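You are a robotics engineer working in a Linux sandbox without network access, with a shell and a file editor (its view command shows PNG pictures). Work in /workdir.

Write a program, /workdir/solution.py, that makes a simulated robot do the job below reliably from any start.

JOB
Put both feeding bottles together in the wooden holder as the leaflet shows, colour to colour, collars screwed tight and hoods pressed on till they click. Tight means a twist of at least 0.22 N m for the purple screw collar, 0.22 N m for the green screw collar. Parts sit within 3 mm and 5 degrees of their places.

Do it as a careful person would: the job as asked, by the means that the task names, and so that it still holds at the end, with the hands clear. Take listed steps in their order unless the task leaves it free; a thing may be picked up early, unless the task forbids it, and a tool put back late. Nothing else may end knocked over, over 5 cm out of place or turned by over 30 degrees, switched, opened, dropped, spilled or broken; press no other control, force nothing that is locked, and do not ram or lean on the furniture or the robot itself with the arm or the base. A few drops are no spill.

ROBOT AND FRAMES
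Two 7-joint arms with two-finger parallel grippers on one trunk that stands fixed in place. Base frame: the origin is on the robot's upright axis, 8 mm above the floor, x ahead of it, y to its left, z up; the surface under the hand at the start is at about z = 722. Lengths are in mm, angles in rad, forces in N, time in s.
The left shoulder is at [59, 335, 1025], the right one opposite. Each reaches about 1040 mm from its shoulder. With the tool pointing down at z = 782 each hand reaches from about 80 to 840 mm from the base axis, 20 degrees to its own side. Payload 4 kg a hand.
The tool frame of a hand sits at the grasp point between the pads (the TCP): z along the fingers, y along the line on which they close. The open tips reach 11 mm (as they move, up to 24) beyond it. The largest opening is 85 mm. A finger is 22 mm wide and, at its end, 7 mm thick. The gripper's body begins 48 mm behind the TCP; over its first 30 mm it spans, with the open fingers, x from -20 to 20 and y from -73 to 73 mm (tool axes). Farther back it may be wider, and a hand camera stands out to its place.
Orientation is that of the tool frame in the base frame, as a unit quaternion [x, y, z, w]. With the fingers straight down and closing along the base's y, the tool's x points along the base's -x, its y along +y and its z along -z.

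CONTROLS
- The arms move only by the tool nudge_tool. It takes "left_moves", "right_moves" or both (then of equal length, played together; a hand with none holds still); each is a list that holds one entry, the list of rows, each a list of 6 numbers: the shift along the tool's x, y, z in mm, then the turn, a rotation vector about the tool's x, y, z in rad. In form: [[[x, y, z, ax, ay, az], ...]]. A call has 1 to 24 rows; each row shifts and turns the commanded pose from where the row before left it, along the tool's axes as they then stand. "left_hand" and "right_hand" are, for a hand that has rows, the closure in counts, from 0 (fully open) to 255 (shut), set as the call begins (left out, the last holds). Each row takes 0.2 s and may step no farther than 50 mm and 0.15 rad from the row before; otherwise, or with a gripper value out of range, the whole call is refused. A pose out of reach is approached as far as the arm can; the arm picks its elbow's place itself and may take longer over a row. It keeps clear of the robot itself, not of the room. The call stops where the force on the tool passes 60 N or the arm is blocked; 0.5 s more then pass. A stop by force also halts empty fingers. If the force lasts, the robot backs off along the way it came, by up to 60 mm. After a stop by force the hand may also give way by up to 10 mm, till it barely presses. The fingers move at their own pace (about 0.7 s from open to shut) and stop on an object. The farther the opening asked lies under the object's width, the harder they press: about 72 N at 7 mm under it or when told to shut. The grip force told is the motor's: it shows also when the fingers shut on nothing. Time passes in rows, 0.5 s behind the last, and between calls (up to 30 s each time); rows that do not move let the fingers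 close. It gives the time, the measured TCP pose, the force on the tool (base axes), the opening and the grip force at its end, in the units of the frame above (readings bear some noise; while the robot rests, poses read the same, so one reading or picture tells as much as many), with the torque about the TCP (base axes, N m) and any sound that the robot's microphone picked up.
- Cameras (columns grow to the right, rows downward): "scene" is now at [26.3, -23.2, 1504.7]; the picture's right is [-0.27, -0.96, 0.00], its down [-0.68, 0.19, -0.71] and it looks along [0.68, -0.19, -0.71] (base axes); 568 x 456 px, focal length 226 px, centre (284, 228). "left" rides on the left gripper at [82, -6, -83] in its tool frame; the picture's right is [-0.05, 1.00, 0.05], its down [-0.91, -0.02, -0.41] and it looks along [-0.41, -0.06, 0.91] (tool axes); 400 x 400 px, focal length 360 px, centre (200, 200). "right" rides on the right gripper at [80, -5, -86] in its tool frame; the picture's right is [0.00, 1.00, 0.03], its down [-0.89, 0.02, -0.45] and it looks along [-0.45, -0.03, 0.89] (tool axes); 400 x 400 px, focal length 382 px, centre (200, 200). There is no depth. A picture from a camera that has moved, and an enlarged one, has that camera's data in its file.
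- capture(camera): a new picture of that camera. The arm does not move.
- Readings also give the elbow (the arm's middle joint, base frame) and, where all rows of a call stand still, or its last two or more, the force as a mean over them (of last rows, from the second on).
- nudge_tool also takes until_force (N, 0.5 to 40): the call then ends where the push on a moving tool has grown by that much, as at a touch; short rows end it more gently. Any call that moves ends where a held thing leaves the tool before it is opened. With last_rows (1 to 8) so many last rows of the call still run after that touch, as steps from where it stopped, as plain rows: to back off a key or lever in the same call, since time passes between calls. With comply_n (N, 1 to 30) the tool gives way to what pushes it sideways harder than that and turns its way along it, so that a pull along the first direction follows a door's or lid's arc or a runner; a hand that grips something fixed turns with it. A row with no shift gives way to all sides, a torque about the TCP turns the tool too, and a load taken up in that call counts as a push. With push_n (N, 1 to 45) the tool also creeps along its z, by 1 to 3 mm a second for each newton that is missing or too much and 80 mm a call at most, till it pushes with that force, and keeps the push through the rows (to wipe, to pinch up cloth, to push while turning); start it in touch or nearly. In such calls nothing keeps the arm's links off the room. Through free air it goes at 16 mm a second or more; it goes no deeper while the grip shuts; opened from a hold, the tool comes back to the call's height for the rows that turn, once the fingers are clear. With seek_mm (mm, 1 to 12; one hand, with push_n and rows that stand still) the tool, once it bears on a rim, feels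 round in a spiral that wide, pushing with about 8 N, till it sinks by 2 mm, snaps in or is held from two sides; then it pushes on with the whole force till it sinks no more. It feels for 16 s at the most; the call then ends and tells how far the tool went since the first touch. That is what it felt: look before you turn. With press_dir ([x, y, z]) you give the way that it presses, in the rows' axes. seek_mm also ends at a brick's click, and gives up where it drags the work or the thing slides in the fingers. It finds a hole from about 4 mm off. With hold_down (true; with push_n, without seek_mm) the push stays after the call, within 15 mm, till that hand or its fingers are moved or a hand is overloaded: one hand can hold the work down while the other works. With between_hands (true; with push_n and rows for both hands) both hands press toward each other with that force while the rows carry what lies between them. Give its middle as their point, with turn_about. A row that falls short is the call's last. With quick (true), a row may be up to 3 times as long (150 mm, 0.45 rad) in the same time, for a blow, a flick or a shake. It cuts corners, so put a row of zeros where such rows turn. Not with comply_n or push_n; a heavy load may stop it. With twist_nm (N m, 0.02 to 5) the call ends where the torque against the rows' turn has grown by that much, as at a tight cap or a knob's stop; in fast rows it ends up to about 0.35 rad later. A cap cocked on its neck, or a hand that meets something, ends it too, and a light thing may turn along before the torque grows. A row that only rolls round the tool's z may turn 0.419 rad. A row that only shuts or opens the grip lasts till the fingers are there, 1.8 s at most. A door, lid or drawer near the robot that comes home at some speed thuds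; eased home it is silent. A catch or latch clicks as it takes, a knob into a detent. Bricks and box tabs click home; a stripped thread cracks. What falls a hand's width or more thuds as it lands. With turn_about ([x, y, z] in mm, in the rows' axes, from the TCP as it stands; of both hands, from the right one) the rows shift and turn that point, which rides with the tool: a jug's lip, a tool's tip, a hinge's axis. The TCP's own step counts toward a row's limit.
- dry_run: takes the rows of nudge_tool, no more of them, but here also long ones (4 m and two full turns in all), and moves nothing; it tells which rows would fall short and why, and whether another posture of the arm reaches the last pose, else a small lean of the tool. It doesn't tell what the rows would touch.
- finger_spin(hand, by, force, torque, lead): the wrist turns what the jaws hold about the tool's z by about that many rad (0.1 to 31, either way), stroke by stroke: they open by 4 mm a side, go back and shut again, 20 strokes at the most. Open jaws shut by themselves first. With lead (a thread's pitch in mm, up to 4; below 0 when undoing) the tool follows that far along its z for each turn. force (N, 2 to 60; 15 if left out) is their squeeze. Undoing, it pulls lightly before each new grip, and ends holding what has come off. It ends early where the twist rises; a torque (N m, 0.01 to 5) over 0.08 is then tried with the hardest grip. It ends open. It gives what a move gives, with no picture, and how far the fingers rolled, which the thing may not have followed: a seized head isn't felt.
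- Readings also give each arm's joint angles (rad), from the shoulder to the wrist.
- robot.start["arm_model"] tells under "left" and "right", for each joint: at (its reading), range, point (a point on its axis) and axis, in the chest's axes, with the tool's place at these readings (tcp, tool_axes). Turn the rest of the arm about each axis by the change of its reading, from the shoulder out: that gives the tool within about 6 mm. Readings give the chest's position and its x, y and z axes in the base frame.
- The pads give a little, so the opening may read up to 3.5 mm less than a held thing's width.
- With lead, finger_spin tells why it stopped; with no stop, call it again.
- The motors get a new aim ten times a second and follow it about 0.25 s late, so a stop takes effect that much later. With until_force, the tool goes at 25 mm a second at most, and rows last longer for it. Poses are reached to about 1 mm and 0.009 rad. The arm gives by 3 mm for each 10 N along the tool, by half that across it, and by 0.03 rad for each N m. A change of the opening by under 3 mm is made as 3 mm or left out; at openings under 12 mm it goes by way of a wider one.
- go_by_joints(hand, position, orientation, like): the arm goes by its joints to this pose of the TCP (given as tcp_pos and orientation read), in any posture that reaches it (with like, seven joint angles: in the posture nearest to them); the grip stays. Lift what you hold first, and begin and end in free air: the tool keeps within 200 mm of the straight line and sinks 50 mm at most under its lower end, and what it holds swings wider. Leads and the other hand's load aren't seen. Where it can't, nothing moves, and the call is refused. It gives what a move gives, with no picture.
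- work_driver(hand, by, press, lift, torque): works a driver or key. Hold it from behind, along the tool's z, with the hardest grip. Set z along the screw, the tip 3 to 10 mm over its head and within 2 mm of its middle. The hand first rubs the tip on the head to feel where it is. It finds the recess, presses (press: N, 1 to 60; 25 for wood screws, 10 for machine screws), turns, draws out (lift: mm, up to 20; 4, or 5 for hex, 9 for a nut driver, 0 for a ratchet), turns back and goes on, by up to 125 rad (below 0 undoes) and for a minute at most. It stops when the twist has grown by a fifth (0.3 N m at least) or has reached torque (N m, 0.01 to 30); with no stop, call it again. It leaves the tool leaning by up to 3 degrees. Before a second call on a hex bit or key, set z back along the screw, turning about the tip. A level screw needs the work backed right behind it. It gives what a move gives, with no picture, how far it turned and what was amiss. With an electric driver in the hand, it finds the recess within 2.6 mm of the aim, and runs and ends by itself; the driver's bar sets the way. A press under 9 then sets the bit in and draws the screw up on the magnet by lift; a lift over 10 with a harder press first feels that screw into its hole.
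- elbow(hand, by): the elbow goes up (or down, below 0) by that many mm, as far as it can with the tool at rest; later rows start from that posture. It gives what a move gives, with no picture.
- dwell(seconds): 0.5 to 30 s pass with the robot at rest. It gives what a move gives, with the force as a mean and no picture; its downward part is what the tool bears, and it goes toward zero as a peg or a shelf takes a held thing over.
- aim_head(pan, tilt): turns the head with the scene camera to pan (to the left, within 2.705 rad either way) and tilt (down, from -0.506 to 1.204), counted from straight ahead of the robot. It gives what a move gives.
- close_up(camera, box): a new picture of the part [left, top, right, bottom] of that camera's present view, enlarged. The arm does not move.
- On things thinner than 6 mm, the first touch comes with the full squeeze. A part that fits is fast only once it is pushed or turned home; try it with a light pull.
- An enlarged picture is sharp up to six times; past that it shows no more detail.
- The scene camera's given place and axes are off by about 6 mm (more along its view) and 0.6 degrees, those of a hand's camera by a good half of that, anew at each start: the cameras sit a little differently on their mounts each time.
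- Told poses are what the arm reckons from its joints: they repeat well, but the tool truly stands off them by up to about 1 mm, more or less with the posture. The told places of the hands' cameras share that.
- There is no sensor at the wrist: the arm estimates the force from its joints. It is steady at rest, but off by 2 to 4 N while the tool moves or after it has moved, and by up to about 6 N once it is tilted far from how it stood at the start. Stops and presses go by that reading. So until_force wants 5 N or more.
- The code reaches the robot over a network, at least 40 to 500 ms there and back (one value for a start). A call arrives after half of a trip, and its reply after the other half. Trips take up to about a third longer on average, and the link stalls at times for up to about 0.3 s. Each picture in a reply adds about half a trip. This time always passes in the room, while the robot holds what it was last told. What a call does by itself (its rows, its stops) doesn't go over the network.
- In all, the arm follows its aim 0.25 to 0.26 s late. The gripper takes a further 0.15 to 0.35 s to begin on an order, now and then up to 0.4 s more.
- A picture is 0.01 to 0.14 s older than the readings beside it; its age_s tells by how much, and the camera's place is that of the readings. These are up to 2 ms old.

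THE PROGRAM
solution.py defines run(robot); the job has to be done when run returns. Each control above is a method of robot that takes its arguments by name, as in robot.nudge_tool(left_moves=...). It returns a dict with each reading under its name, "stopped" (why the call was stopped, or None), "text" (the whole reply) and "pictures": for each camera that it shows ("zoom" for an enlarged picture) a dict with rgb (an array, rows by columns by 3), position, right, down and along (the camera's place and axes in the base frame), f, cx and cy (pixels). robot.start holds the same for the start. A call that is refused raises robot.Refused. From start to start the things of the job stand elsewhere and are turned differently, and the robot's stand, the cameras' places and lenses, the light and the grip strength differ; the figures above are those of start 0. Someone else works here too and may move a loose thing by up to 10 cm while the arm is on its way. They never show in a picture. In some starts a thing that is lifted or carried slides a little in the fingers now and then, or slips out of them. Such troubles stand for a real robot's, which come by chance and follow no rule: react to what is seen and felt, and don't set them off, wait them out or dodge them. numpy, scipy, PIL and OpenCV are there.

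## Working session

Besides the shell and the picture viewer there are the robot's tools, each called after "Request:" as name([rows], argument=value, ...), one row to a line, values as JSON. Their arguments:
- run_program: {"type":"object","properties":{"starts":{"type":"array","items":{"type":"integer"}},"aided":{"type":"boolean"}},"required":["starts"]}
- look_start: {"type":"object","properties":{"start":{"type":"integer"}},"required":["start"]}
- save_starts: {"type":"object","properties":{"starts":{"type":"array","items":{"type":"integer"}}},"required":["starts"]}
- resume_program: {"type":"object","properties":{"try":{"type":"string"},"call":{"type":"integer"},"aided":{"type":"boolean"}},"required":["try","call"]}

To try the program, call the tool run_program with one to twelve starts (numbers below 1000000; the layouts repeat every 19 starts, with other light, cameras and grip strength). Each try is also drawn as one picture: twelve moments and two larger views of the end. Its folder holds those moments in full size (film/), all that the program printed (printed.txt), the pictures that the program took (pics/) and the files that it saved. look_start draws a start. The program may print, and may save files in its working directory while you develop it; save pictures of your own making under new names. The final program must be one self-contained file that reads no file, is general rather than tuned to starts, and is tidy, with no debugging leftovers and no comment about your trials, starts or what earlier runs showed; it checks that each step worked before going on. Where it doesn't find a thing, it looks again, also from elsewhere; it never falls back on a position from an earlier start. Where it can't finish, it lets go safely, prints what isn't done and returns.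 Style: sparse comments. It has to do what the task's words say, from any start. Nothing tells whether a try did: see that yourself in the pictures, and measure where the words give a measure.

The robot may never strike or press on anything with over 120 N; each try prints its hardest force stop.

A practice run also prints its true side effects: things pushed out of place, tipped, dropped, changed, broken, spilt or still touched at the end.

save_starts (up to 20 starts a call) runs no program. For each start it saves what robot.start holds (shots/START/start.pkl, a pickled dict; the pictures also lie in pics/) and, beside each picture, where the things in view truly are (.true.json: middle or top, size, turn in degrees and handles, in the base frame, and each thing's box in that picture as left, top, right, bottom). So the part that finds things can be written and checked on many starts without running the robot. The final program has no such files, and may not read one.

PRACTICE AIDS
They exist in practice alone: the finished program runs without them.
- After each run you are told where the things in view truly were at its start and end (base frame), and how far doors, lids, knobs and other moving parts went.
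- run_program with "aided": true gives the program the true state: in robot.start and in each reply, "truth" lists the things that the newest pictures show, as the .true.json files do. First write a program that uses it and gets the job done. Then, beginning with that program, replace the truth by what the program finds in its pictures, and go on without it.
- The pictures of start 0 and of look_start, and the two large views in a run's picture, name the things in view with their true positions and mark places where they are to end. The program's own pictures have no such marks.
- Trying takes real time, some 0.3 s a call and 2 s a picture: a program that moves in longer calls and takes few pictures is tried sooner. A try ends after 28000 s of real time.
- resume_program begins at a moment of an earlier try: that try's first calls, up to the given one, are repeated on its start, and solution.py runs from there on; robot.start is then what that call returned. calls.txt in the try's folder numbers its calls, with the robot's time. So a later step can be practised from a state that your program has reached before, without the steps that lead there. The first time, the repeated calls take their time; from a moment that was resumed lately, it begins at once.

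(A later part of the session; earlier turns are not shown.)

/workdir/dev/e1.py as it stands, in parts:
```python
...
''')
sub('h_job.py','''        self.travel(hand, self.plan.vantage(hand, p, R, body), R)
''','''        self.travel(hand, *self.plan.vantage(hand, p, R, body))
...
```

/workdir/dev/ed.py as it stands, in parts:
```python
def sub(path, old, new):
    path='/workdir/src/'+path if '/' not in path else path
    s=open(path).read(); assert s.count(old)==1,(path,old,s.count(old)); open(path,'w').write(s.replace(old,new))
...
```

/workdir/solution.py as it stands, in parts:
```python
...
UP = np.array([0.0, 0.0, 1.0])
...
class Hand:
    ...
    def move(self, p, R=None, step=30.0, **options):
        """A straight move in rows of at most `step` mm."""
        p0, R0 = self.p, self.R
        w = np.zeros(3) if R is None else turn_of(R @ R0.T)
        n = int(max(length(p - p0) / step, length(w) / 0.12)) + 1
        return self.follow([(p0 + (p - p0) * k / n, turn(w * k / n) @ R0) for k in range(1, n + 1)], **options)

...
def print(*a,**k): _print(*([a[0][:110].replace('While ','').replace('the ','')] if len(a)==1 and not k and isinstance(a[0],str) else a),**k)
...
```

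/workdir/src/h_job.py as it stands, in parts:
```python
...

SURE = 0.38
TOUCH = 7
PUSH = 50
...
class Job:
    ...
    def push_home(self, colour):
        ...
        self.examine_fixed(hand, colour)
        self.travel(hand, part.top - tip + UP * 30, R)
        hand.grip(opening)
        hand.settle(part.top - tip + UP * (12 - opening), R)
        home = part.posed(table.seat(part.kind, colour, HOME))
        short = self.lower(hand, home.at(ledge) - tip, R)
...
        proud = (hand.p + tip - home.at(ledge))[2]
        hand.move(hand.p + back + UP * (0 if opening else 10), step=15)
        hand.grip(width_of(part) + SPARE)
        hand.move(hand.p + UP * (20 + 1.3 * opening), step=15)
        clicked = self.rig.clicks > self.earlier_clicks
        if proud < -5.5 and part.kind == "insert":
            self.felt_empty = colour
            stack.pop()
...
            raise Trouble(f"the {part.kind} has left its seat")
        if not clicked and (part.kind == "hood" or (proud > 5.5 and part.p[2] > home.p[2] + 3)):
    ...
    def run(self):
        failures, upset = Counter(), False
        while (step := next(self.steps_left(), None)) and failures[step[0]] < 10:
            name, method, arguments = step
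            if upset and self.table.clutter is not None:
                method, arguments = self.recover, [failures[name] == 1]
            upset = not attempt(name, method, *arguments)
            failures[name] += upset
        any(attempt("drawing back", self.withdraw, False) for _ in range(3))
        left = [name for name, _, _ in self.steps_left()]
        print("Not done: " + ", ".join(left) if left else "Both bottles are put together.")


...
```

Request:
run_program(starts=[446,447,448,449,450,451,452,453,454,455,456,457])

```text
start 446: the program ran to its end; ended at 1256 s after 719 calls; force stops 0; side effects: none; picture: runs/071_start446/film.png
truly, at the start (base frame, mm): bottle holder middle [506.0, -63.0, 742.0], turned -52.0 degrees; purple feeding bottle middle [657.0, 346.0, 783.0], turned -138.0 degrees; vent insert middle [387.0, -43.0, 735.0], turned 40.0 degrees; vent tube middle [580.0, 199.0, 778.0], turned 103.0 degrees; latex teat middle [501.0, -330.0, 747.0], turned 170.0 degrees; green feeding bottle middle [415.0, -198.0, 783.0], turned -176.0 degrees; vent insert middle [785.0, -312.0, 735.0], turned -178.0 degrees; vent tube middle [568.0, 153.0, 778.0], turned -131.0 degrees; latex teat middle [543.0, -488.0, 747.0], turned 12.0 degrees; purple screw collar middle [464.0, 114.0, 734.0], turned 14.0 degrees; purple bottle hood middle [402.0, 344.0, 751.0], turned 75.0 degrees; green screw collar middle [411.0, 185.0, 734.0], turned -129.0 degrees; green bottle hood middle [343.0, 227.0, 751.0], turned 61.0 degrees; tube stand middle [574.0, 176.0, 742.0], turned -105.0 degrees; leaflet middle [742.0, -8.0, 863.0], turned -97.0 degrees
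truly, at the end (base frame, mm): bottle holder middle [506.0, -63.0, 742.0], turned -52.0 degrees; purple feeding bottle middle [476.0, -26.0, 792.0], turned -111.0 degrees; vent tube middle [476.0, -26.0, 824.0], turned -76.0 degrees; green feeding bottle middle [536.0, -100.0, 792.0], turned 168.0 degrees; vent tube middle [537.0, -100.0, 824.0], turned -108.0 degrees; purple screw collar middle [476.0, -26.0, 848.0], turned 84.0 degrees; purple bottle hood middle [476.0, -26.0, 876.0], turned 42.0 degrees; green screw collar middle [536.0, -100.0, 848.0], turned 1.0 degrees; green bottle hood middle [536.0, -100.0, 876.0], turned 60.0 degrees
placing purple bottle: left hand was stopped on its way
placing purple bottle: bottle did not come up with hand
placing purple bottle: left hand was stopped on its way
placing purple bottle: left hand was stopped on its way
Both bottles are put together.
real 1861 cpu 134

start 447: the program ran to its end; ended at 1277 s after 604 calls; force stops 0; side effects: none; picture: runs/071_start447/film.png
truly, at the start (base frame, mm): bottle holder middle [668.0, -182.0, 747.0], turned 154.0 degrees; purple feeding bottle middle [568.0, -313.0, 789.0], turned -99.0 degrees; vent insert middle [582.0, -474.0, 739.0], turned -118.0 degrees; vent tube middle [701.0, 233.0, 784.0], turned -43.0 degrees; latex teat middle [739.0, -447.0, 752.0], turned -102.0 degrees; green feeding bottle middle [828.0, -235.0, 789.0], turned 159.0 degrees; vent insert middle [624.0, -368.0, 739.0], turned -4.0 degrees; vent tube middle [677.0, 189.0, 784.0], turned -55.0 degrees; latex teat middle [731.0, 109.0, 752.0], turned -13.0 degrees; purple screw collar middle [609.0, -61.0, 738.0], turned 44.0 degrees; purple bottle hood middle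 [780.0, -19.0, 756.0], turned 68.0 degrees; green screw collar middle [774.0, 247.0, 738.0], turned -12.0 degrees; green bottle hood middle [602.0, -552.0, 756.0], turned -142.0 degrees
truly, at the end (base frame, mm): bottle holder middle [668.0, -182.0, 747.0], turned 154.0 degrees; purple feeding bottle middle [624.0, -160.0, 799.0], turned -86.0 degrees; vent tube middle [623.0, -160.0, 832.0], turned -56.0 degrees; green feeding bottle middle [714.0, -203.0, 799.0], turned -175.0 degrees; vent tube middle [714.0, -204.0, 832.0], turned 135.0 degrees; latex teat middle [624.0, -159.0, 885.0], turned -49.0 degrees; purple screw collar middle [624.0, -160.0, 858.0], turned 106.0 degrees; purple bottle hood middle [624.0, -160.0, 887.0], turned 52.0 degrees; green screw collar middle [714.0, -203.0, 858.0], turned 48.0 degrees; green bottle hood middle [714.0, -203.0, 887.0], turned -111.0 degrees
Both bottles are put together.
real 2008 cpu 84

start 448: the program ran to its end; ended at 1326 s after 737 calls; force stops 0; side effects: none; picture: runs/071_start448/film.png
truly, at the start (base frame, mm): bottle holder middle [615.0, -67.0, 750.0], turned -169.0 degrees; purple feeding bottle middle [525.0, -372.0, 795.0], turned -16.0 degrees; vent insert middle [586.0, 253.0, 742.0], turned 130.0 degrees; vent tube middle [729.0, 265.0, 790.0], turned -178.0 degrees; latex teat middle [777.0, 9.0, 756.0], turned 52.0 degrees; green feeding bottle middle [611.0, 194.0, 795.0], turned 50.0 degrees; vent insert middle [742.0, -400.0, 742.0], turned 139.0 degrees; vent tube middle [702.0, 220.0, 790.0], turned -17.0 degrees; latex teat middle [873.0, 368.0, 756.0], turned 118.0 degrees; purple screw collar middle [751.0, 139.0, 742.0], turned 26.0 degrees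; purple bottle hood middle [539.0, 132.0, 760.0], turned 62.0 degrees; green screw collar middle [566.0, -453.0, 742.0], turned -79.0 degrees; green bottle hood middle [693.0, -299.0, 760.0], turned -170.0 degrees
truly, at the end (base frame, mm): bottle holder middle [614.0, -66.0, 750.0], turned -169.0 degrees; purple feeding bottle middle [665.0, -56.0, 806.0], turned 10.0 degrees; green feeding bottle middle [564.0, -75.0, 805.0], turned 20.0 degrees; purple bottle hood middle [665.0, -56.0, 897.0], turned 45.0 degrees; green bottle hood middle [564.0, -75.0, 897.0], turned -140.0 degrees
placing insert of purple bottle: insert did not come up with hand
placing teat of purple bottle: teat is not where it was seen
placing teat of purple bottle: left hand was stopped on its way: stopped (left hand): he
Both bottles are put together.
real 1833 cpu 185

start 449: the program ran to its end; ended at 1142 s after 598 calls; force stops 0; side effects: none; picture: runs/071_start449/film.png
truly, at the start (base frame, mm): bottle holder middle [621.0, -92.0, 757.0], turned 24.0 degrees; purple feeding bottle middle [639.0, -196.0, 802.0], turned 111.0 degrees; vent insert middle [459.0, 353.0, 748.0], turned -122.0 degrees; vent tube middle [669.0, 253.0, 796.0], turned -159.0 degrees; latex teat middle [673.0, 407.0, 762.0], turned -141.0 degrees; green feeding bottle middle [455.0, 153.0, 802.0], turned -32.0 degrees; vent insert middle [701.0, -465.0, 748.0], turned -66.0 degrees; vent tube middle [683.0, 203.0, 796.0], turned 102.0 degrees; latex teat middle [538.0, -259.0, 762.0], turned 156.0 degrees; purple screw collar middle [616.0, 85.0, 748.0], turned -17.0 degrees; purple bottle hood middle [549.0, 257.0, 766.0], turned -119.0 degrees; green screw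 collar middle [737.0, -519.0, 748.0], turned -9.0 degrees; green bottle hood middle [739.0, -249.0, 766.0], turned 47.0 degrees; tube stand middle [676.0, 228.0, 757.0], turned -74.0 degrees
truly, at the end (base frame, mm): bottle holder middle [635.0, -42.0, 757.0], turned 23.0 degrees; purple feeding bottle middle [683.0, -21.0, 812.0], turned 128.0 degrees; vent insert middle [683.0, -21.0, 878.0], turned -157.0 degrees; latex teat middle [683.0, -20.0, 902.0], turned -171.0 degrees; green feeding bottle middle [587.0, -62.0, 812.0], turned -48.0 degrees; vent tube middle [587.0, -62.0, 847.0], turned 90.0 degrees; purple screw collar middle [683.0, -21.0, 874.0], turned -18.0 degrees; purple bottle hood middle [683.0, -21.0, 904.0], turned -137.0 degrees; green screw collar middle [587.0, -62.0, 874.0], turned 36.0 degrees; green bottle hood middle [587.0, -62.0, 904.0], turned 74.0 degrees
placing purple bottle: holder is not where it was
Both bottles are put together.
real 1825 cpu 81

start 450: the program ran to its end; ended at 974 s after 573 calls; force stops 0; side effects: none; picture: runs/071_start450/film.png
truly, at the start (base frame, mm): bottle holder middle [673.0, -92.0, 756.0], turned 86.0 degrees; purple feeding bottle middle [563.0, -220.0, 801.0], turned 100.0 degrees; vent insert middle [500.0, -120.0, 747.0], turned -109.0 degrees; vent tube middle [698.0, 215.0, 796.0], turned -123.0 degrees; latex teat middle [532.0, -349.0, 761.0], turned -129.0 degrees; green feeding bottle middle [685.0, 72.0, 801.0], turned -151.0 degrees; vent insert middle [633.0, -437.0, 747.0], turned 57.0 degrees; vent tube middle [679.0, 165.0, 796.0], turned 72.0 degrees; latex teat middle [447.0, -186.0, 761.0], turned -108.0 degrees; purple screw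 collar middle [833.0, 175.0, 747.0], turned -138.0 degrees; purple bottle hood middle [686.0, -313.0, 765.0], turned -155.0 degrees; green screw collar middle [579.0, -504.0, 747.0], turned -152.0 degrees; green bottle hood middle [566.0, 291.0, 765.0], turned -77.0 degrees; tube stand middle [689.0, 190.0, 756.0], turned -111.0 degrees; leaflet middle [879.0, -286.0, 873.0], turned -97.0 degrees
truly, at the end (base frame, mm): bottle holder middle [673.0, -91.0, 756.0], turned 87.0 degrees; purple feeding bottle middle [677.0, -38.0, 812.0], turned 111.0 degrees; vent insert middle [677.0, -38.0, 878.0], turned -82.0 degrees; vent tube middle [677.0, -38.0, 847.0], turned -112.0 degrees; green feeding bottle middle [671.0, -143.0, 812.0], turned 178.0 degrees; vent tube middle [670.0, -144.0, 846.0], turned 4.0 degrees; purple screw collar middle [677.0, -38.0, 873.0], turned -117.0 degrees; purple bottle hood middle [677.0, -38.0, 904.0], turned -169.0 degrees; green screw collar middle [671.0, -143.0, 873.0], turned -76.0 degrees; green bottle hood middle [671.0, -143.0, 904.0], turned -106.0 degrees
placing teat of purple bottle: teat is not where it was seen
Both bottles are put together.
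real 1423 cpu 78

start 451: the program ran to its end; ended at 1045 s after 617 calls; force stops 0; side effects: none; picture: runs/071_start451/film.png
truly, at the start (base frame, mm): bottle holder middle [594.0, -240.0, 739.0], turned 176.0 degrees; purple feeding bottle middle [649.0, -37.0, 782.0], turned -151.0 degrees; vent insert middle [569.0, 366.0, 732.0], turned -130.0 degrees; vent tube middle [624.0, 184.0, 777.0], turned 20.0 degrees; latex teat middle [698.0, -340.0, 744.0], turned -135.0 degrees; green feeding bottle middle [764.0, -245.0, 782.0], turned -179.0 degrees; vent insert middle [512.0, -386.0, 732.0], turned 18.0 degrees; vent tube middle [615.0, 135.0, 777.0], turned 102.0 degrees; latex teat middle [484.0, -91.0, 744.0], turned -55.0 degrees; purple screw collar middle [663.0, -528.0, 731.0], turned -156.0 degrees; purple bottle hood middle [773.0, -106.0, 748.0], turned 174.0 degrees; green screw collar middle [583.0, 254.0, 731.0], turned -128.0 degrees; green bottle hood middle [792.0, 214.0, 748.0], turned 8.0 degrees; tube stand middle [620.0, 159.0, 739.0], turned -100.0 degrees
truly, at the end (base frame, mm): bottle holder middle [594.0, -240.0, 739.0], turned 176.0 degrees; purple feeding bottle middle [545.0, -235.0, 791.0], turned -169.0 degrees; vent insert middle [545.0, -235.0, 853.0], turned -178.0 degrees; vent tube middle [546.0, -236.0, 824.0], turned -7.0 degrees; green feeding bottle middle [643.0, -243.0, 791.0], turned -152.0 degrees; vent tube middle [643.0, -242.0, 824.0], turned 50.0 degrees; latex teat middle [545.0, -236.0, 876.0], turned -69.0 degrees; purple screw collar middle [545.0, -235.0, 849.0], turned 156.0 degrees; purple bottle hood middle [545.0, -235.0, 878.0], turned 177.0 degrees; green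 screw collar middle [643.0, -243.0, 849.0], turned 141.0 degrees; green bottle hood middle [643.0, -243.0, 878.0], turned -20.0 degrees
Both bottles are put together.
real 1636 cpu 77

start 452: the program ran to its end; ended at 1218 s after 687 calls; force stops 0; side effects: none; picture: runs/071_start452/film.png
truly, at the start (base frame, mm): bottle holder middle [685.0, -212.0, 752.0], turned -8.0 degrees; purple feeding bottle middle [730.0, -390.0, 798.0], turned -89.0 degrees; vent insert middle [570.0, 210.0, 744.0], turned -151.0 degrees; vent tube middle [702.0, 287.0, 793.0], turned 114.0 degrees; latex teat middle [498.0, -49.0, 758.0], turned -61.0 degrees; green feeding bottle middle [680.0, 33.0, 798.0], turned -33.0 degrees; vent insert middle [546.0, -552.0, 744.0], turned 8.0 degrees; vent tube middle [736.0, 246.0, 793.0], turned -141.0 degrees; latex teat middle [488.0, 251.0, 758.0], turned -15.0 degrees; purple screw collar middle [520.0, -239.0, 743.0], turned -150.0 degrees; purple bottle hood middle [721.0, -519.0, 762.0], turned -130.0 degrees; green screw collar middle [494.0, -496.0, 743.0], turned -63.0 degrees; green bottle hood middle [575.0, -409.0, 762.0], turned 121.0 degrees; tube stand middle [719.0, 266.0, 752.0], turned -50.0 degrees
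truly, at the end (base frame, mm): bottle holder middle [680.0, -212.0, 752.0], turned -9.0 degrees; purple feeding bottle middle [627.0, -204.0, 808.0], turned -77.0 degrees; vent insert middle [628.0, -204.0, 875.0], turned 177.0 degrees; vent tube middle [628.0, -204.0, 843.0], turned -151.0 degrees; latex teat middle [627.0, -204.0, 900.0], turned 59.0 degrees; green feeding bottle middle [733.0, -219.0, 808.0], turned -39.0 degrees; vent tube middle [734.0, -219.0, 843.0], turned -170.0 degrees; latex teat middle [733.0, -219.0, 900.0], turned -72.0 degrees; purple screw collar middle [627.0, -204.0, 871.0], turned 153.0 degrees; purple bottle hood middle [627.0, -204.0, 902.0], turned -98.0 degrees; green screw collar middle [733.0, -219.0, 871.0], turned -150.0 degrees; green bottle hood middle [733.0, -219.0, 902.0], turned 149.0 degrees
placing tube of purple bottle: left hand was stopped on its way: stopped (left hand): he
placing teat of green bottle: right hand was stopped on its way
placing purple hood: hood is not where it was seen
Both bottles are put together.
real 1764 cpu 133

start 453: the program ran to its end; ended at 1242 s after 597 calls; force stops 0; side effects: none; picture: runs/071_start453/film.png
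truly, at the start (base frame, mm): bottle holder middle [664.0, -116.0, 752.0], turned -77.0 degrees; purple feeding bottle middle [540.0, -469.0, 795.0], turned -5.0 degrees; vent insert middle [524.0, -137.0, 744.0], turned 151.0 degrees; latex teat middle [692.0, 93.0, 757.0], turned 142.0 degrees; green feeding bottle middle [931.0, 261.0, 795.0], turned -14.0 degrees; vent insert middle [545.0, -274.0, 744.0], turned 160.0 degrees; vent tube middle [765.0, 285.0, 790.0], turned -14.0 degrees; latex teat middle [643.0, -257.0, 757.0], turned -175.0 degrees; purple screw collar middle [770.0, 132.0, 743.0], turned -123.0 degrees; purple bottle hood middle [755.0, -335.0, 761.0], turned 32.0 degrees; green screw collar middle [712.0, -439.0, 743.0], turned -167.0 degrees; green bottle hood middle [629.0, 200.0, 761.0], turned 98.0 degrees; tube stand middle [769.0, 310.0, 752.0], turned -98.0 degrees
truly, at the end (base frame, mm): bottle holder middle [664.0, -116.0, 752.0], turned -77.0 degrees; purple feeding bottle middle [654.0, -67.0, 805.0], turned 54.0 degrees; latex teat middle [654.0, -67.0, 892.0], turned 88.0 degrees; green feeding bottle middle [676.0, -165.0, 805.0], turned -42.0 degrees; vent tube middle [676.0, -165.0, 839.0], turned -61.0 degrees; purple screw collar middle [654.0, -67.0, 864.0], turned -152.0 degrees; purple bottle hood middle [654.0, -67.0, 894.0], turned 62.0 degrees; green screw collar middle [676.0, -165.0, 864.0], turned -164.0 degrees; green bottle hood middle [676.0, -165.0, 894.0], turned 66.0 degrees
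placing purple collar: collar is not where it was seen
Both bottles are put together.
real 1911 cpu 79

start 454: the program ran to its end; ended at 1209 s after 626 calls; force stops 0; side effects: none; picture: runs/071_start454/film.png
truly, at the start (base frame, mm): bottle holder middle [681.0, -406.0, 754.0], turned 111.0 degrees; purple feeding bottle middle [807.0, -468.0, 795.0], turned 156.0 degrees; vent insert middle [594.0, 188.0, 746.0], turned -97.0 degrees; vent tube middle [663.0, 118.0, 790.0], turned 113.0 degrees; latex teat middle [500.0, -205.0, 758.0], turned 38.0 degrees; green feeding bottle middle [808.0, 85.0, 795.0], turned 50.0 degrees; vent insert middle [676.0, -89.0, 746.0], turned -50.0 degrees; vent tube middle [674.0, 71.0, 790.0], turned 71.0 degrees; latex teat middle [550.0, 106.0, 758.0], turned -114.0 degrees; purple screw collar middle [539.0, -445.0, 745.0], turned 161.0 degrees; purple bottle hood middle [604.0, 46.0, 762.0], turned -165.0 degrees; green screw collar middle [659.0, -174.0, 745.0], turned -48.0 degrees; green bottle hood middle [589.0, -551.0, 762.0], turned -108.0 degrees; tube stand middle [668.0, 94.0, 754.0], turned -78.0 degrees
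truly, at the end (base frame, mm): bottle holder middle [654.0, -374.0, 754.0], turned 86.0 degrees; purple feeding bottle middle [658.0, -326.0, 805.0], turned 168.0 degrees; vent insert middle [657.0, -326.0, 866.0], turned -139.0 degrees; vent tube middle [657.0, -326.0, 837.0], turned 68.0 degrees; latex teat middle [650.0, -423.0, 888.0], turned 2.0 degrees; green feeding bottle middle [651.0, -423.0, 805.0], turned -41.0 degrees; vent insert middle [651.0, -423.0, 866.0], turned -85.0 degrees; vent tube middle [650.0, -423.0, 837.0], turned 35.0 degrees; latex teat middle [658.0, -326.0, 888.0], turned -111.0 degrees; purple screw collar middle [658.0, -326.0, 862.0], turned 135.0 degrees; purple bottle hood middle [658.0, -326.0, 890.0], turned 170.0 degrees; green screw collar middle [651.0, -423.0, 862.0], turned -134.0 degrees; green bottle hood middle [651.0, -423.0, 890.0], turned -92.0 degrees
Both bottles are put together.
real 1905 cpu 109

start 455: the program ran to its end; ended at 1242 s after 644 calls; force stops 0; side effects: none; picture: runs/071_start455/film.png
truly, at the start (base frame, mm): bottle holder middle [618.0, 16.0, 751.0], turned 167.0 degrees; purple feeding bottle middle [620.0, -179.0, 796.0], turned -78.0 degrees; vent insert middle [856.0, -96.0, 743.0], turned -163.0 degrees; vent tube middle [745.0, 359.0, 791.0], turned 53.0 degrees; latex teat middle [585.0, 311.0, 756.0], turned -159.0 degrees; green feeding bottle middle [792.0, -7.0, 796.0], turned -16.0 degrees; vent insert middle [585.0, 216.0, 743.0], turned 156.0 degrees; vent tube middle [714.0, 316.0, 791.0], turned 167.0 degrees; latex teat middle [769.0, 113.0, 756.0], turned 0.0 degrees; purple screw collar middle [752.0, -207.0, 742.0], turned -175.0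 degrees; purple bottle hood middle [654.0, -101.0, 760.0], turned -59.0 degrees; green screw collar middle [758.0, 469.0, 742.0], turned -179.0 degrees; green bottle hood middle [706.0, 527.0, 760.0], turned -94.0 degrees; tube stand middle [729.0, 338.0, 751.0], turned -126.0 degrees
truly, at the end (base frame, mm): bottle holder middle [618.0, 16.0, 751.0], turned 167.0 degrees; purple feeding bottle middle [568.0, 27.0, 807.0], turned -69.0 degrees; vent tube middle [568.0, 27.0, 842.0], turned 12.0 degrees; latex teat middle [567.0, 28.0, 898.0], turned 93.0 degrees; green feeding bottle middle [669.0, 4.0, 807.0], turned -17.0 degrees; vent insert middle [568.0, 27.0, 873.0], turned 132.0 degrees; vent tube middle [669.0, 5.0, 842.0], turned 132.0 degrees; latex teat middle [669.0, 4.0, 897.0], turned -83.0 degrees; purple screw collar middle [568.0, 27.0, 868.0], turned 63.0 degrees; purple bottle hood middle [568.0, 27.0, 899.0], turned -53.0 degrees; green screw collar middle [669.0, 4.0, 868.0], turned 37.0 degrees; green bottle hood middle [669.0, 4.0, 899.0], turned -130.0 degrees
placing teat of purple bottle: teat is not where it was seen
placing purple collar: right hand was stopped on its way: stopped (right hand): held thing l
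Both bottles are put together.
real 2150 cpu 84

start 456: the program ran to its end; ended at 1236 s after 686 calls; force stops 0; side effects: none; picture: runs/071_start456/film.png
truly, at the start (base frame, mm): bottle holder middle [661.0, -291.0, 740.0], turned -108.0 degrees; purple feeding bottle middle [708.0, -120.0, 781.0], turned -160.0 degrees; vent insert middle [692.0, -547.0, 732.0], turned -44.0 degrees; vent tube middle [711.0, 200.0, 776.0], turned -41.0 degrees; latex teat middle [582.0, -2.0, 745.0], turned -78.0 degrees; green feeding bottle middle [604.0, 222.0, 781.0], turned -10.0 degrees; vent insert middle [531.0, -200.0, 732.0], turned 100.0 degrees; vent tube middle [703.0, 153.0, 776.0], turned 67.0 degrees; latex teat middle [690.0, -6.0, 745.0], turned -16.0 degrees; purple screw collar middle [535.0, 230.0, 732.0], turned -81.0 degrees; purple bottle hood middle [526.0, -506.0, 748.0], turned 28.0 degrees; green screw collar middle [581.0, 115.0, 732.0], turned 89.0 degrees; green bottle hood middle [493.0, 96.0, 748.0], turned -167.0 degrees; tube stand middle [707.0, 177.0, 740.0], turned -99.0 degrees; leaflet middle [957.0, -227.0, 855.0], turned -77.0 degrees
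truly, at the end (base frame, mm): bottle holder middle [664.0, -294.0, 740.0], turned -109.0 degrees; purple feeding bottle middle [680.0, -248.0, 791.0], turned 177.0 degrees; vent tube middle [679.0, -248.0, 823.0], turned -83.0 degrees; latex teat middle [679.0, -247.0, 874.0], turned -93.0 degrees; green feeding bottle middle [649.0, -339.0, 791.0], turned -60.0 degrees; vent tube middle [648.0, -339.0, 823.0], turned 8.0 degrees; latex teat middle [649.0, -339.0, 873.0], turned -51.0 degrees; purple screw collar middle [680.0, -248.0, 847.0], turned 121.0 degrees; purple bottle hood middle [680.0, -248.0, 876.0], turned 69.0 degrees; green screw collar middle [649.0, -339.0, 847.0], turned -82.0 degrees; green bottle hood middle [649.0, -339.0, 876.0], turned 74.0 degrees
placing green hood: right hand was stopped on its way: stopped (right hand): held thing left
placing green hood: fingers met something beside hood
placing green hood: go_by_joints was refused: it found no way there; nothing moved
Both bottles are put together.
real 2051 cpu 220

start 457: the program ran to its end; ended at 1012 s after 600 calls; force stops 0; side effects: none; picture: runs/071_start457/film.png
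truly, at the start (base frame, mm): bottle holder middle [652.0, -223.0, 741.0], turned 103.0 degrees; purple feeding bottle middle [846.0, -485.0, 782.0], turned -159.0 degrees; vent insert middle [539.0, 9.0, 734.0], turned -45.0 degrees; vent tube middle [783.0, 205.0, 777.0], turned -17.0 degrees; latex teat middle [747.0, -266.0, 746.0], turned -39.0 degrees; green feeding bottle middle [636.0, 215.0, 782.0], turned 92.0 degrees; vent insert middle [542.0, -391.0, 734.0], turned 79.0 degrees; vent tube middle [758.0, 165.0, 777.0], turned 129.0 degrees; latex teat middle [498.0, 281.0, 746.0], turned 151.0 degrees; purple screw collar middle [475.0, 73.0, 733.0], turned -77.0 degrees; purple bottle hood middle [656.0, 0.0, 750.0], turned -172.0 degrees; green screw collar middle [462.0, -345.0, 733.0], turned -68.0 degrees; green bottle hood middle [605.0, 347.0, 750.0], turned 25.0 degrees; tube stand middle [771.0, 185.0, 741.0], turned -122.0 degrees
truly, at the end (base frame, mm): bottle holder middle [653.0, -223.0, 741.0], turned 103.0 degrees; purple feeding bottle middle [643.0, -176.0, 792.0], turned -175.0 degrees; vent insert middle [643.0, -176.0, 851.0], turned -55.0 degrees; vent tube middle [643.0, -176.0, 823.0], turned -45.0 degrees; green feeding bottle middle [664.0, -269.0, 792.0], turned 43.0 degrees; vent tube middle [663.0, -270.0, 823.0], turned 79.0 degrees; latex teat middle [643.0, -176.0, 873.0], turned 106.0 degrees; purple screw collar middle [643.0, -176.0, 847.0], turned -40.0 degrees; purple bottle hood middle [643.0, -176.0, 875.0], turned 177.0 degrees; green screw collar middle [664.0, -269.0, 847.0], turned -6.0 degrees; green bottle hood middle [664.0, -269.0, 875.0], turned -49.0 degrees
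Both bottles are put together.
real 1688 cpu 78
```

```bash
cd /workdir; awk '/add bottle purple/{f=1} /add insert/{f=0} f' runs/071_start446/log.txt | grep -v -E 'read_overview|lower ->|asked (7|8|9|10)' | cut -c1-175 | head -70; echo; awk '/add hood green/{f=1} f' runs/071_start456/log.txt | grep -v -E 'grip ->' | cut -c1-175 | head -60
```

```text
60 t=149 add bottle purple
60 t=149 pick left bottle/purple[660.1 347.2 725.5]^0.00 0.00 0
61    grip -> left asked 69.3 got 70.0 F 0
65    fit bottle 0.78 (first 0.78 of 5) p [657.08 344.4  725.86] moved [-3.01 -2.76  0.34] lean 0.001 ERR 
70    fit bottle 0.74 (first 0.74 of 4) p [656.91 344.42 725.74] moved [-0.17  0.02 -0.13] lean 0.001 ERR 
73    grip -> left asked 42.3 got 48.0 F 30
74    grip -> left asked 35.3 got 48.0 F 38
75 t=171 put_on left purple
76    > nudge_tool left stopped in row 5 (left hand): the held thing left the tool; the comman thud  [656.2, 344.3, 997.5] [-1.2, -0.8, -0.4]
76 TROUBLE in put_on the left hand was stopped on its way
76 t=176 recover True
78    grip -> left asked 49.4 got 49.2 F 0
86 t=182 review purple
86 t=182 add bottle purple
86 t=182 pick left bottle/purple[639.2 410.3 750.2]^1.57 0.00 0.90
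87    grip -> left asked 69.3 got 69.2 F 0
89    fit bottle 0.69 (first 0.68 of 138) p [637.59 408.6  750.2 ] moved [-1.6  -1.68  0.03] lean 1.564 ERR 
92    fit bottle 0.67 (first 0.67 of 4) p [637.64 408.66 750.28] moved [-0.02  0.3  -0.1 ] lean 1.567 ERR 
94    grip -> left asked 42.3 got 48.8 F 38
95    grip -> left asked 35.3 got 48.8 F 38
96    > nudge_tool left stopped in row 5 (left hand): the held thing left the tool; the comman   [613.2, 489.1, 804.7] [0.3, 0.7, -3.2]
96 TROUBLE in pick the bottle did not come up with the hand
96 t=210 recover False
98    grip -> left asked 50.6 got 49.6 F 0
106 t=216 add bottle purple
106 t=216 pick left bottle/purple[641.8 412.5 750.2]^1.57 0.00 0.90
107    grip -> left asked 69.3 got 69.6 F 0
109    fit bottle 0.68 (first 0.67 of 138) p [640.14 411.21 750.3 ] moved [-1.69 -1.32  0.1 ] lean 1.564 ERR 
112    fit bottle 0.62 (first 0.61 of 4) p [639.81 410.72 750.21] moved [-0.39 -0.25 -0.26] lean 1.567 ERR 
116    grip -> left asked 42.3 got 47.6 F 26
117    grip -> left asked 35.3 got 47.6 F 38
118 t=244 put_on left purple
120    > nudge_tool left stopped in row 5 (left hand): the held thing left the tool; the comman thud  [599.6, 328.5, 1003.0] [-0.2, -1.8, -1.7]
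120 TROUBLE in put_on the left hand was stopped on its way
120 t=263 recover False
122    grip -> left asked 50.2 got 49.2 F 0
130 t=272 review purple
130 t=272 add bottle purple
130    stopover -> (1.50 left 1.20 0.00 5.24 bottle/purple[ 420.  -220.   725.5]^0.00)
130 t=272 pick left bottle/purple[591.7 355.7 750.2]^1.57 0.00 1.20
131    grip -> left asked 69.3 got 69.2 F 0
133    fit bottle 0.75 (first 0.74 of 138) p [589.76 353.49 750.3 ] moved [-1.9  -2.19  0.14] lean 1.564 ERR 
138    fit bottle 0.60 (first 0.60 of 4) p [589.7  353.6  750.23] moved [-0.22  0.34 -0.14] lean 1.566 ERR 
142    grip -> left asked 42.3 got 48.4 F 34
143    grip -> left asked 35.3 got 48.4 F 34
144 t=305 set_down left bottle/purple[ 420.  -220.   725.5]^0.00 R
149    fit bottle 0.74 (first 0.41 of 2) p [ 418.8  -219.36  765.5 ] moved [-1.1   0.85 -0.15] lean 0.007 ERR 
153    grip -> left asked 69.3 got 69.6 F 0
154 t=324 pick left bottle/purple[ 420.2 -220.7  725.5]^0.00 5.24 0
155    grip -> left asked 69.3 got 69.6 F 0
160    fit bottle 0.77 (first 0.77 of 5) p [ 420.14 -220.63  725.87] moved [-0.09  0.08  0.37] lean 0.001 ERR 
163    fit bottle 0.74 (first 0.74 of 4) p [ 419.72 -220.46  725.78] moved [-0.42  0.16 -0.09] lean 0.001 ERR 
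167    grip -> left asked 42.3 got 47.6 F 30
168    grip -> left asked 35.3 got 47.6 F 38
169 t=350 put_on left purple
170    > nudge_tool left stopped in row 2 (left hand): the held thing left the tool; the comman   [419.7, -220.9, 929.7] [-1.6, 2.5, 1.8]
170 TROUBLE in put_on the left hand was stopped on its way
170 t=351 recover False
171    grip -> left asked 50.2 got 49.2 F 0
181 t=359 review purple
181 t=359 add bottle purple
181    stopover -> (2.55 right 1.40 6.48 4.71 bottle/purple[ 420.  -220.   725.5]^0.00)
181 t=359 pick right bottle/purple[ 463.1 -258.8  750.1]^1.57 6.48 1.40
182    grip -> right asked 69.3 got 69.2 F 0
184    fit bottle 0.74 (first 0.72 of 138) p [ 464.29 -258.06  750.87] moved [1.22 0.79 0.73] lean 1.563 ERR 
187    fit bottle 0.72 (first 0.72 of 4) p [ 463.97 -258.26  751.06] moved [ 0.18 -0.18  0.22] lean 1.569 ERR 
191    grip -> right asked 42.3 got 48.8 F 38
192    grip -> right asked 35.3 got 48.8 F 38
193 t=388 set_down right bottle/purple[ 420.  -220.   725.5]^0.00 R
198    fit bottle 0.74 (first 0.74 of 1) p [ 419.76 -220.04  765.33] moved [-0.27 -0.68  0.42] lean 0.005 ERR 

517 t=913 add hood green
517 t=913 pick right hood/green[493.5  96.2 722.3]^0.00 0.79 0
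521    fit hood 0.58 (first 0.58 of 6) p [492.68  95.76 721.37] moved [-0.85 -0.4  -0.97] lean 0.002 ERR 
524    lower -> short 0.3 off [0.27 0.09] F [-0.3 -0.4  0.9]
525    fit hood 0.71 (first 0.71 of 4) p [493.22  95.81 721.37] moved [0.55 0.05 0.  ] lean 0.002 ERR 
528 t=930 put_on right green
529    > go_by_joints right stopped (right hand): the held thing left the tool; the commanded pose   [584.4, -165.6, 818.6] [1.9, 0.2, 1.8]
529 TROUBLE in put_on the right hand was stopped on its way: stopped (right hand): the held thing left the tool; the commanded pose is now the measured one
529 t=933 recover True
539    read_overview -> holder/[ 660.9 -290.4  722.3]^0.00:0.00 stand/[707.6 175.9 722.4]^0.00:0.87 hood/green[ 571.5 -336.1  745.4]^1.57:0.51
539 t=939 review green
543    fit collar 0.66 (first 0.65 of 8) p [ 645.05 -337.94  836.42] moved [-0.05  0.87 -1.29] lean 0.006 ERR 
543    seated -> True
543    read_overview -> holder/[ 660.9 -290.4  722.3]^0.00:0.00 stand/[707.6 175.9 722.4]^0.00:0.87 hood/green[ 571.5 -336.1  745.4]^1.57:0.51
543 t=948 add hood green
543    stopover -> (15.31 right 1.90 -0.42 6.28 hood/green[ 560.  -105.9  745.3]^1.57)
543 t=948 pick right hood/green[ 571.5 -336.1  745.4]^1.57 -0.42 1.90
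548    fit hood 0.67 (first 0.60 of 142) p [ 571.55 -334.39  744.9 ] moved [ 0.07  1.71 -0.47] lean 1.587 ERR 
552    > nudge_tool right stopped in row 15 (right hand): the force on the tool changed by as mu   [573.9, -312.9, 760.8] [1.2, -0.8, 0.6]
553    lower -> short 3.0 off [-0.1   0.26] F [-0.7  0.5  5.5]
553 TROUBLE in pick the fingers met something beside the hood
553 t=1004 recover False
566    read_overview -> holder/[ 660.9 -290.4  722.3]^0.00:0.00 stand/[707.6 175.9 722.4]^0.00:0.87 hood/green[ 571.4 -336.1  745.4]^1.57:0.51
566 t=1020 add hood green
566    stopover -> (15.31 right 1.90 -0.42 6.28 hood/green[ 560.  -105.9  745.3]^1.57)
566 t=1020 pick right hood/green[ 571.4 -336.1  745.4]^1.57 -0.42 1.90
571    fit hood 0.68 (first 0.60 of 142) p [ 571.47 -334.47  744.95] moved [ 0.06  1.6  -0.42] lean 1.588 ERR 
575    lower -> short 2.5 off [0.14 0.33] F [-1.3 -1.   4.3]
576    fit hood 0.76 (first 0.76 of 4) p [ 571.56 -334.65  744.35] moved [ 0.01  0.13 -0.02] lean 1.571 ERR 
581 t=1081 set_down right hood/green[ 560.  -105.9  745.3]^1.57 R
589 TROUBLE in set_down go_by_joints was refused: it found no way there; nothing moved
589 t=1087 recover False
590 t=1089 put_aside right
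598    lower -> short 1.8 off [ 0.3 -0.2] F [-1.1 -0.1  5.4]
608    read_overview -> holder/[ 660.9 -290.4  722.3]^0.00:0.00 stand/[707.6 175.9 722.4]^0.00:0.87 hood/green[569.3 -49.4 745.4]^1.57:0.68
608 t=1112 add hood green
608    stopover -> (1.60 left 1.05 6.28 5.76 hood/green[560.    0.  722.3]^0.00)
608 t=1112 pick left hood/green[569.3 -49.4 745.4]^1.57 6.28 1.05
612    fit hood 0.72 (first 0.68 of 142) p [567.69 -51.14 745.34] moved [-1.61 -1.72 -0.02] lean 1.599 ERR 
616    lower -> short -0.8 off [-0.18  0.18] F [ 0.4  0.  -0.8]
617    fit hood 0.79 (first 0.77 of 4) p [565.78 -51.55 744.97] moved [-2.14 -0.67 -0.01] lean 1.572 ERR 
622 t=1142 set_down left hood/green[560.    0.  722.3]^0.00 R
627    fit hood 0.90 (first 0.22 of 2) p [554.01   2.34 763.72] moved [-5.71  2.62  1.23] lean 0.039 ERR 
630    > nudge_tool left stopped in row 6 (left hand): the force on the tool changed by as much   [557.2, 2.6, 756.4] [-0.1, 0.6, 0.5]
631    lower -> short 3.0 off [0.08 0.69] F [-1.8  2.6  5.4]
633 t=1163 pick right hood/green[560.    0.6 722.3]^0.00 0.52 0
639    fit hood 0.60 (first 0.60 of 6) p [561.82  -0.25 721.37] moved [ 1.79 -0.87 -0.95] lean 0.002 ERR 
643    lower -> short 1.0 off [ 0.81 -0.89] F [-0.6 -0.1  0.2]
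644    fit hood 0.73 (first 0.73 of 4) p [561.81  -0.51 721.37] moved [-0.01 -0.27  0.  ] lean 0.002 ERR 
649 t=1191 put_on right green
653    fit collar 0.64 (first 0.64 of 4) p [ 647.36 -339.27  836.95] moved [ 2.32 -1.33 -0.75] lean 0.000 ERR 
654    fit hood 0.71 (first 0.71 of 1) p [ 614.61 -338.27  916.17] moved [-0.19 -0.04 -0.41] lean 0.011 ERR 
660    lower -> short -0.2 off [ 0.59 -0.01] F [0.1 1.7 2.1]
663    fit hood 0.70 (first 0.70 of 8) p [ 646.16 -339.6   846.3 ] moved [-1.2  -0.33 -2.92] lean 0.037 ERR 
663    seated -> True
663    add -> None
663 t=1210 push_home green
665    fit hood 0.49 (first 0.49 of 4) p [ 646.6  -339.58  848.23] moved [ 0.44  0.02 -0.99] lean 0.001 ERR 
670    lower -> short 0.8 off [ 0.7  -0.02] F [-0.6  0.8  3.5]
672    > nudge_tool right  snap  [650.9, -338.8, 924.3] [-7.3, -0.6, 47.5]
```

```bash
cd /workdir/dev; cat > /tmp/e.py <<'E'
from ed import *
sub('h_job.py','failures[step[0]] < 10:','failures[step[0]] < MOST_FAILURES:')
sub('h_job.py','''SURE = 0.38
''','''MOST_FAILURES = 14
SURE = 0.38
''')
sub('h_job.py','''        hand.move(hand.p + back + UP * (0 if opening else 10), step=15)
''','''        # The fingers open before they rise, or a teat may come up between them.
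        hand.move(hand.p + back + UP * (0 if opening else 10), step=15)
''')
E
PYTHONPATH=. python3 /tmp/e.py && ./build.sh c; cd ..; awk 'length>120' solution.py; grep -n -E 'open\(|pickle|truth|start [0-9]|TODO|debug' solution.py; python3 - <<'E'
import ast,re,collections
s=open('/workdir/solution.py').read(); t=ast.parse(s)
names=[n.name for n in ast.walk(t) if isinstance(n,(ast.FunctionDef,ast.ClassDef))]+[x.id for n in t.body if isinstance(n,ast.Assign) for x in ast.walk(n.targets[0]) if isinstance(x,ast.Name)]
print([n for n in names if len(re.findall(r'\b%s\b'%n,s))<2])
E
grep -n '#' solution.py | grep -v -- '-----' | cut -c1-150; sed -n '/def push_home/,/def look_over/p' solution.py; cp solution.py dev/solution_072.py
```

```text
[]
536:    # A tube's head alone matches just as well with the shaft swung out of sight behind it.
546:# Log red/green, log blue/green and log brightness, each less that of the leaflet's paper.
552:# The leans at which a part comes to rest when it has fallen over.
666:        # A tube stands only in something, which hides its foot.
717:        # The holder is a little redder than a teat.
775:# Height of each part's foot over the bottle's foot: as it is put on, and screwed or pressed home.
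930:# An arm that is held farther than this off its aim counts as blocked.
1138:# The width at which a part is gripped, and the height on it down to which the fingers reach.
1141:# A grip that comes from a part's foot end takes it by its middle, where these have another width.
1146:# How much wider than a part the fingers are opened.
1148:# The lean from which a flat part that is let go drops onto its foot.
1150:# The holder has to stay within 50 mm and 30 degrees of its place.
1411:# The twist asked for, and what the torque reading may add in a slow turn.
1413:# A grip makes these oval, so they are let go this far over their seats and then pushed home.
1415:# These often drop home by themselves, and need no push if they are seen to stand no higher than this.
1513:    # moving about
1554:    # looking
1698:            # A bare bottle neck looks much like an insert.
1749:    # handling
2063:        # The fingers open before they rise, or a teat may come up between them.
2091:    # keeping on
2149:            # Both collars go on before either is turned, so that no teat can be shaken off meanwhile.
    def push_home(self, colour):
        """Presses a bottle's newest part home with the finger tips, a teat by its flange, and feels how it stands."""
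        table, stack = self.table, self.table.stacks[colour]
        part, self.doubtful = stack[-1], colour
        hand, R = self.plan.reach_for(part, stack)
        opening, ledge = (width_of(part) + 2.7, FLANGE) if part.kind == "teat" else (0, part.shape.height)
        tip = lowest_tip(R, opening)
        self.park(self.plan.other(hand))
        self.approach(hand, part.top - tip + UP * 30, R, self.base_of(colour))
        self.examine_fixed(hand, colour)
        self.travel(hand, part.top - tip + UP * 30, R)
        hand.grip(opening)
        hand.settle(part.top - tip + UP * (12 - opening), R)
        home = part.posed(table.seat(part.kind, colour, HOME))
        short = self.lower(hand, home.at(ledge) - tip, R)
        back = hand.press(18 if part.kind == "tube" or (part.kind == "teat" and short < 1.5) else PUSH)
        proud = (hand.p + tip - home.at(ledge))[2]
        # The fingers open before they rise, or a teat may come up between them.
        hand.move(hand.p + back + UP * (0 if opening else 10), step=15)
        hand.grip(width_of(part) + SPARE)
        hand.move(hand.p + UP * (20 + 1.3 * opening), step=15)
        clicked = self.rig.clicks > self.earlier_clicks
        if proud < -5.5 and part.kind == "insert":
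            self.felt_empty = colour
            stack.pop()
        if part not in stack or not self.seated(hand, colour) or (proud < -5.5 and not clicked):
            raise Trouble(f"the {part.kind} has left its seat")
        if not clicked and (part.kind == "hood" or (proud > 5.5 and part.p[2] > home.p[2] + 3)):
            table.loose.append(stack.pop())
            self.doubtful = None
        if part not in stack or proud > (4.5 if clicked else 2):
            raise Trouble(f"the {part.kind} does not go home")
        self.mark_fast(colour)

    def look_over(self):
```

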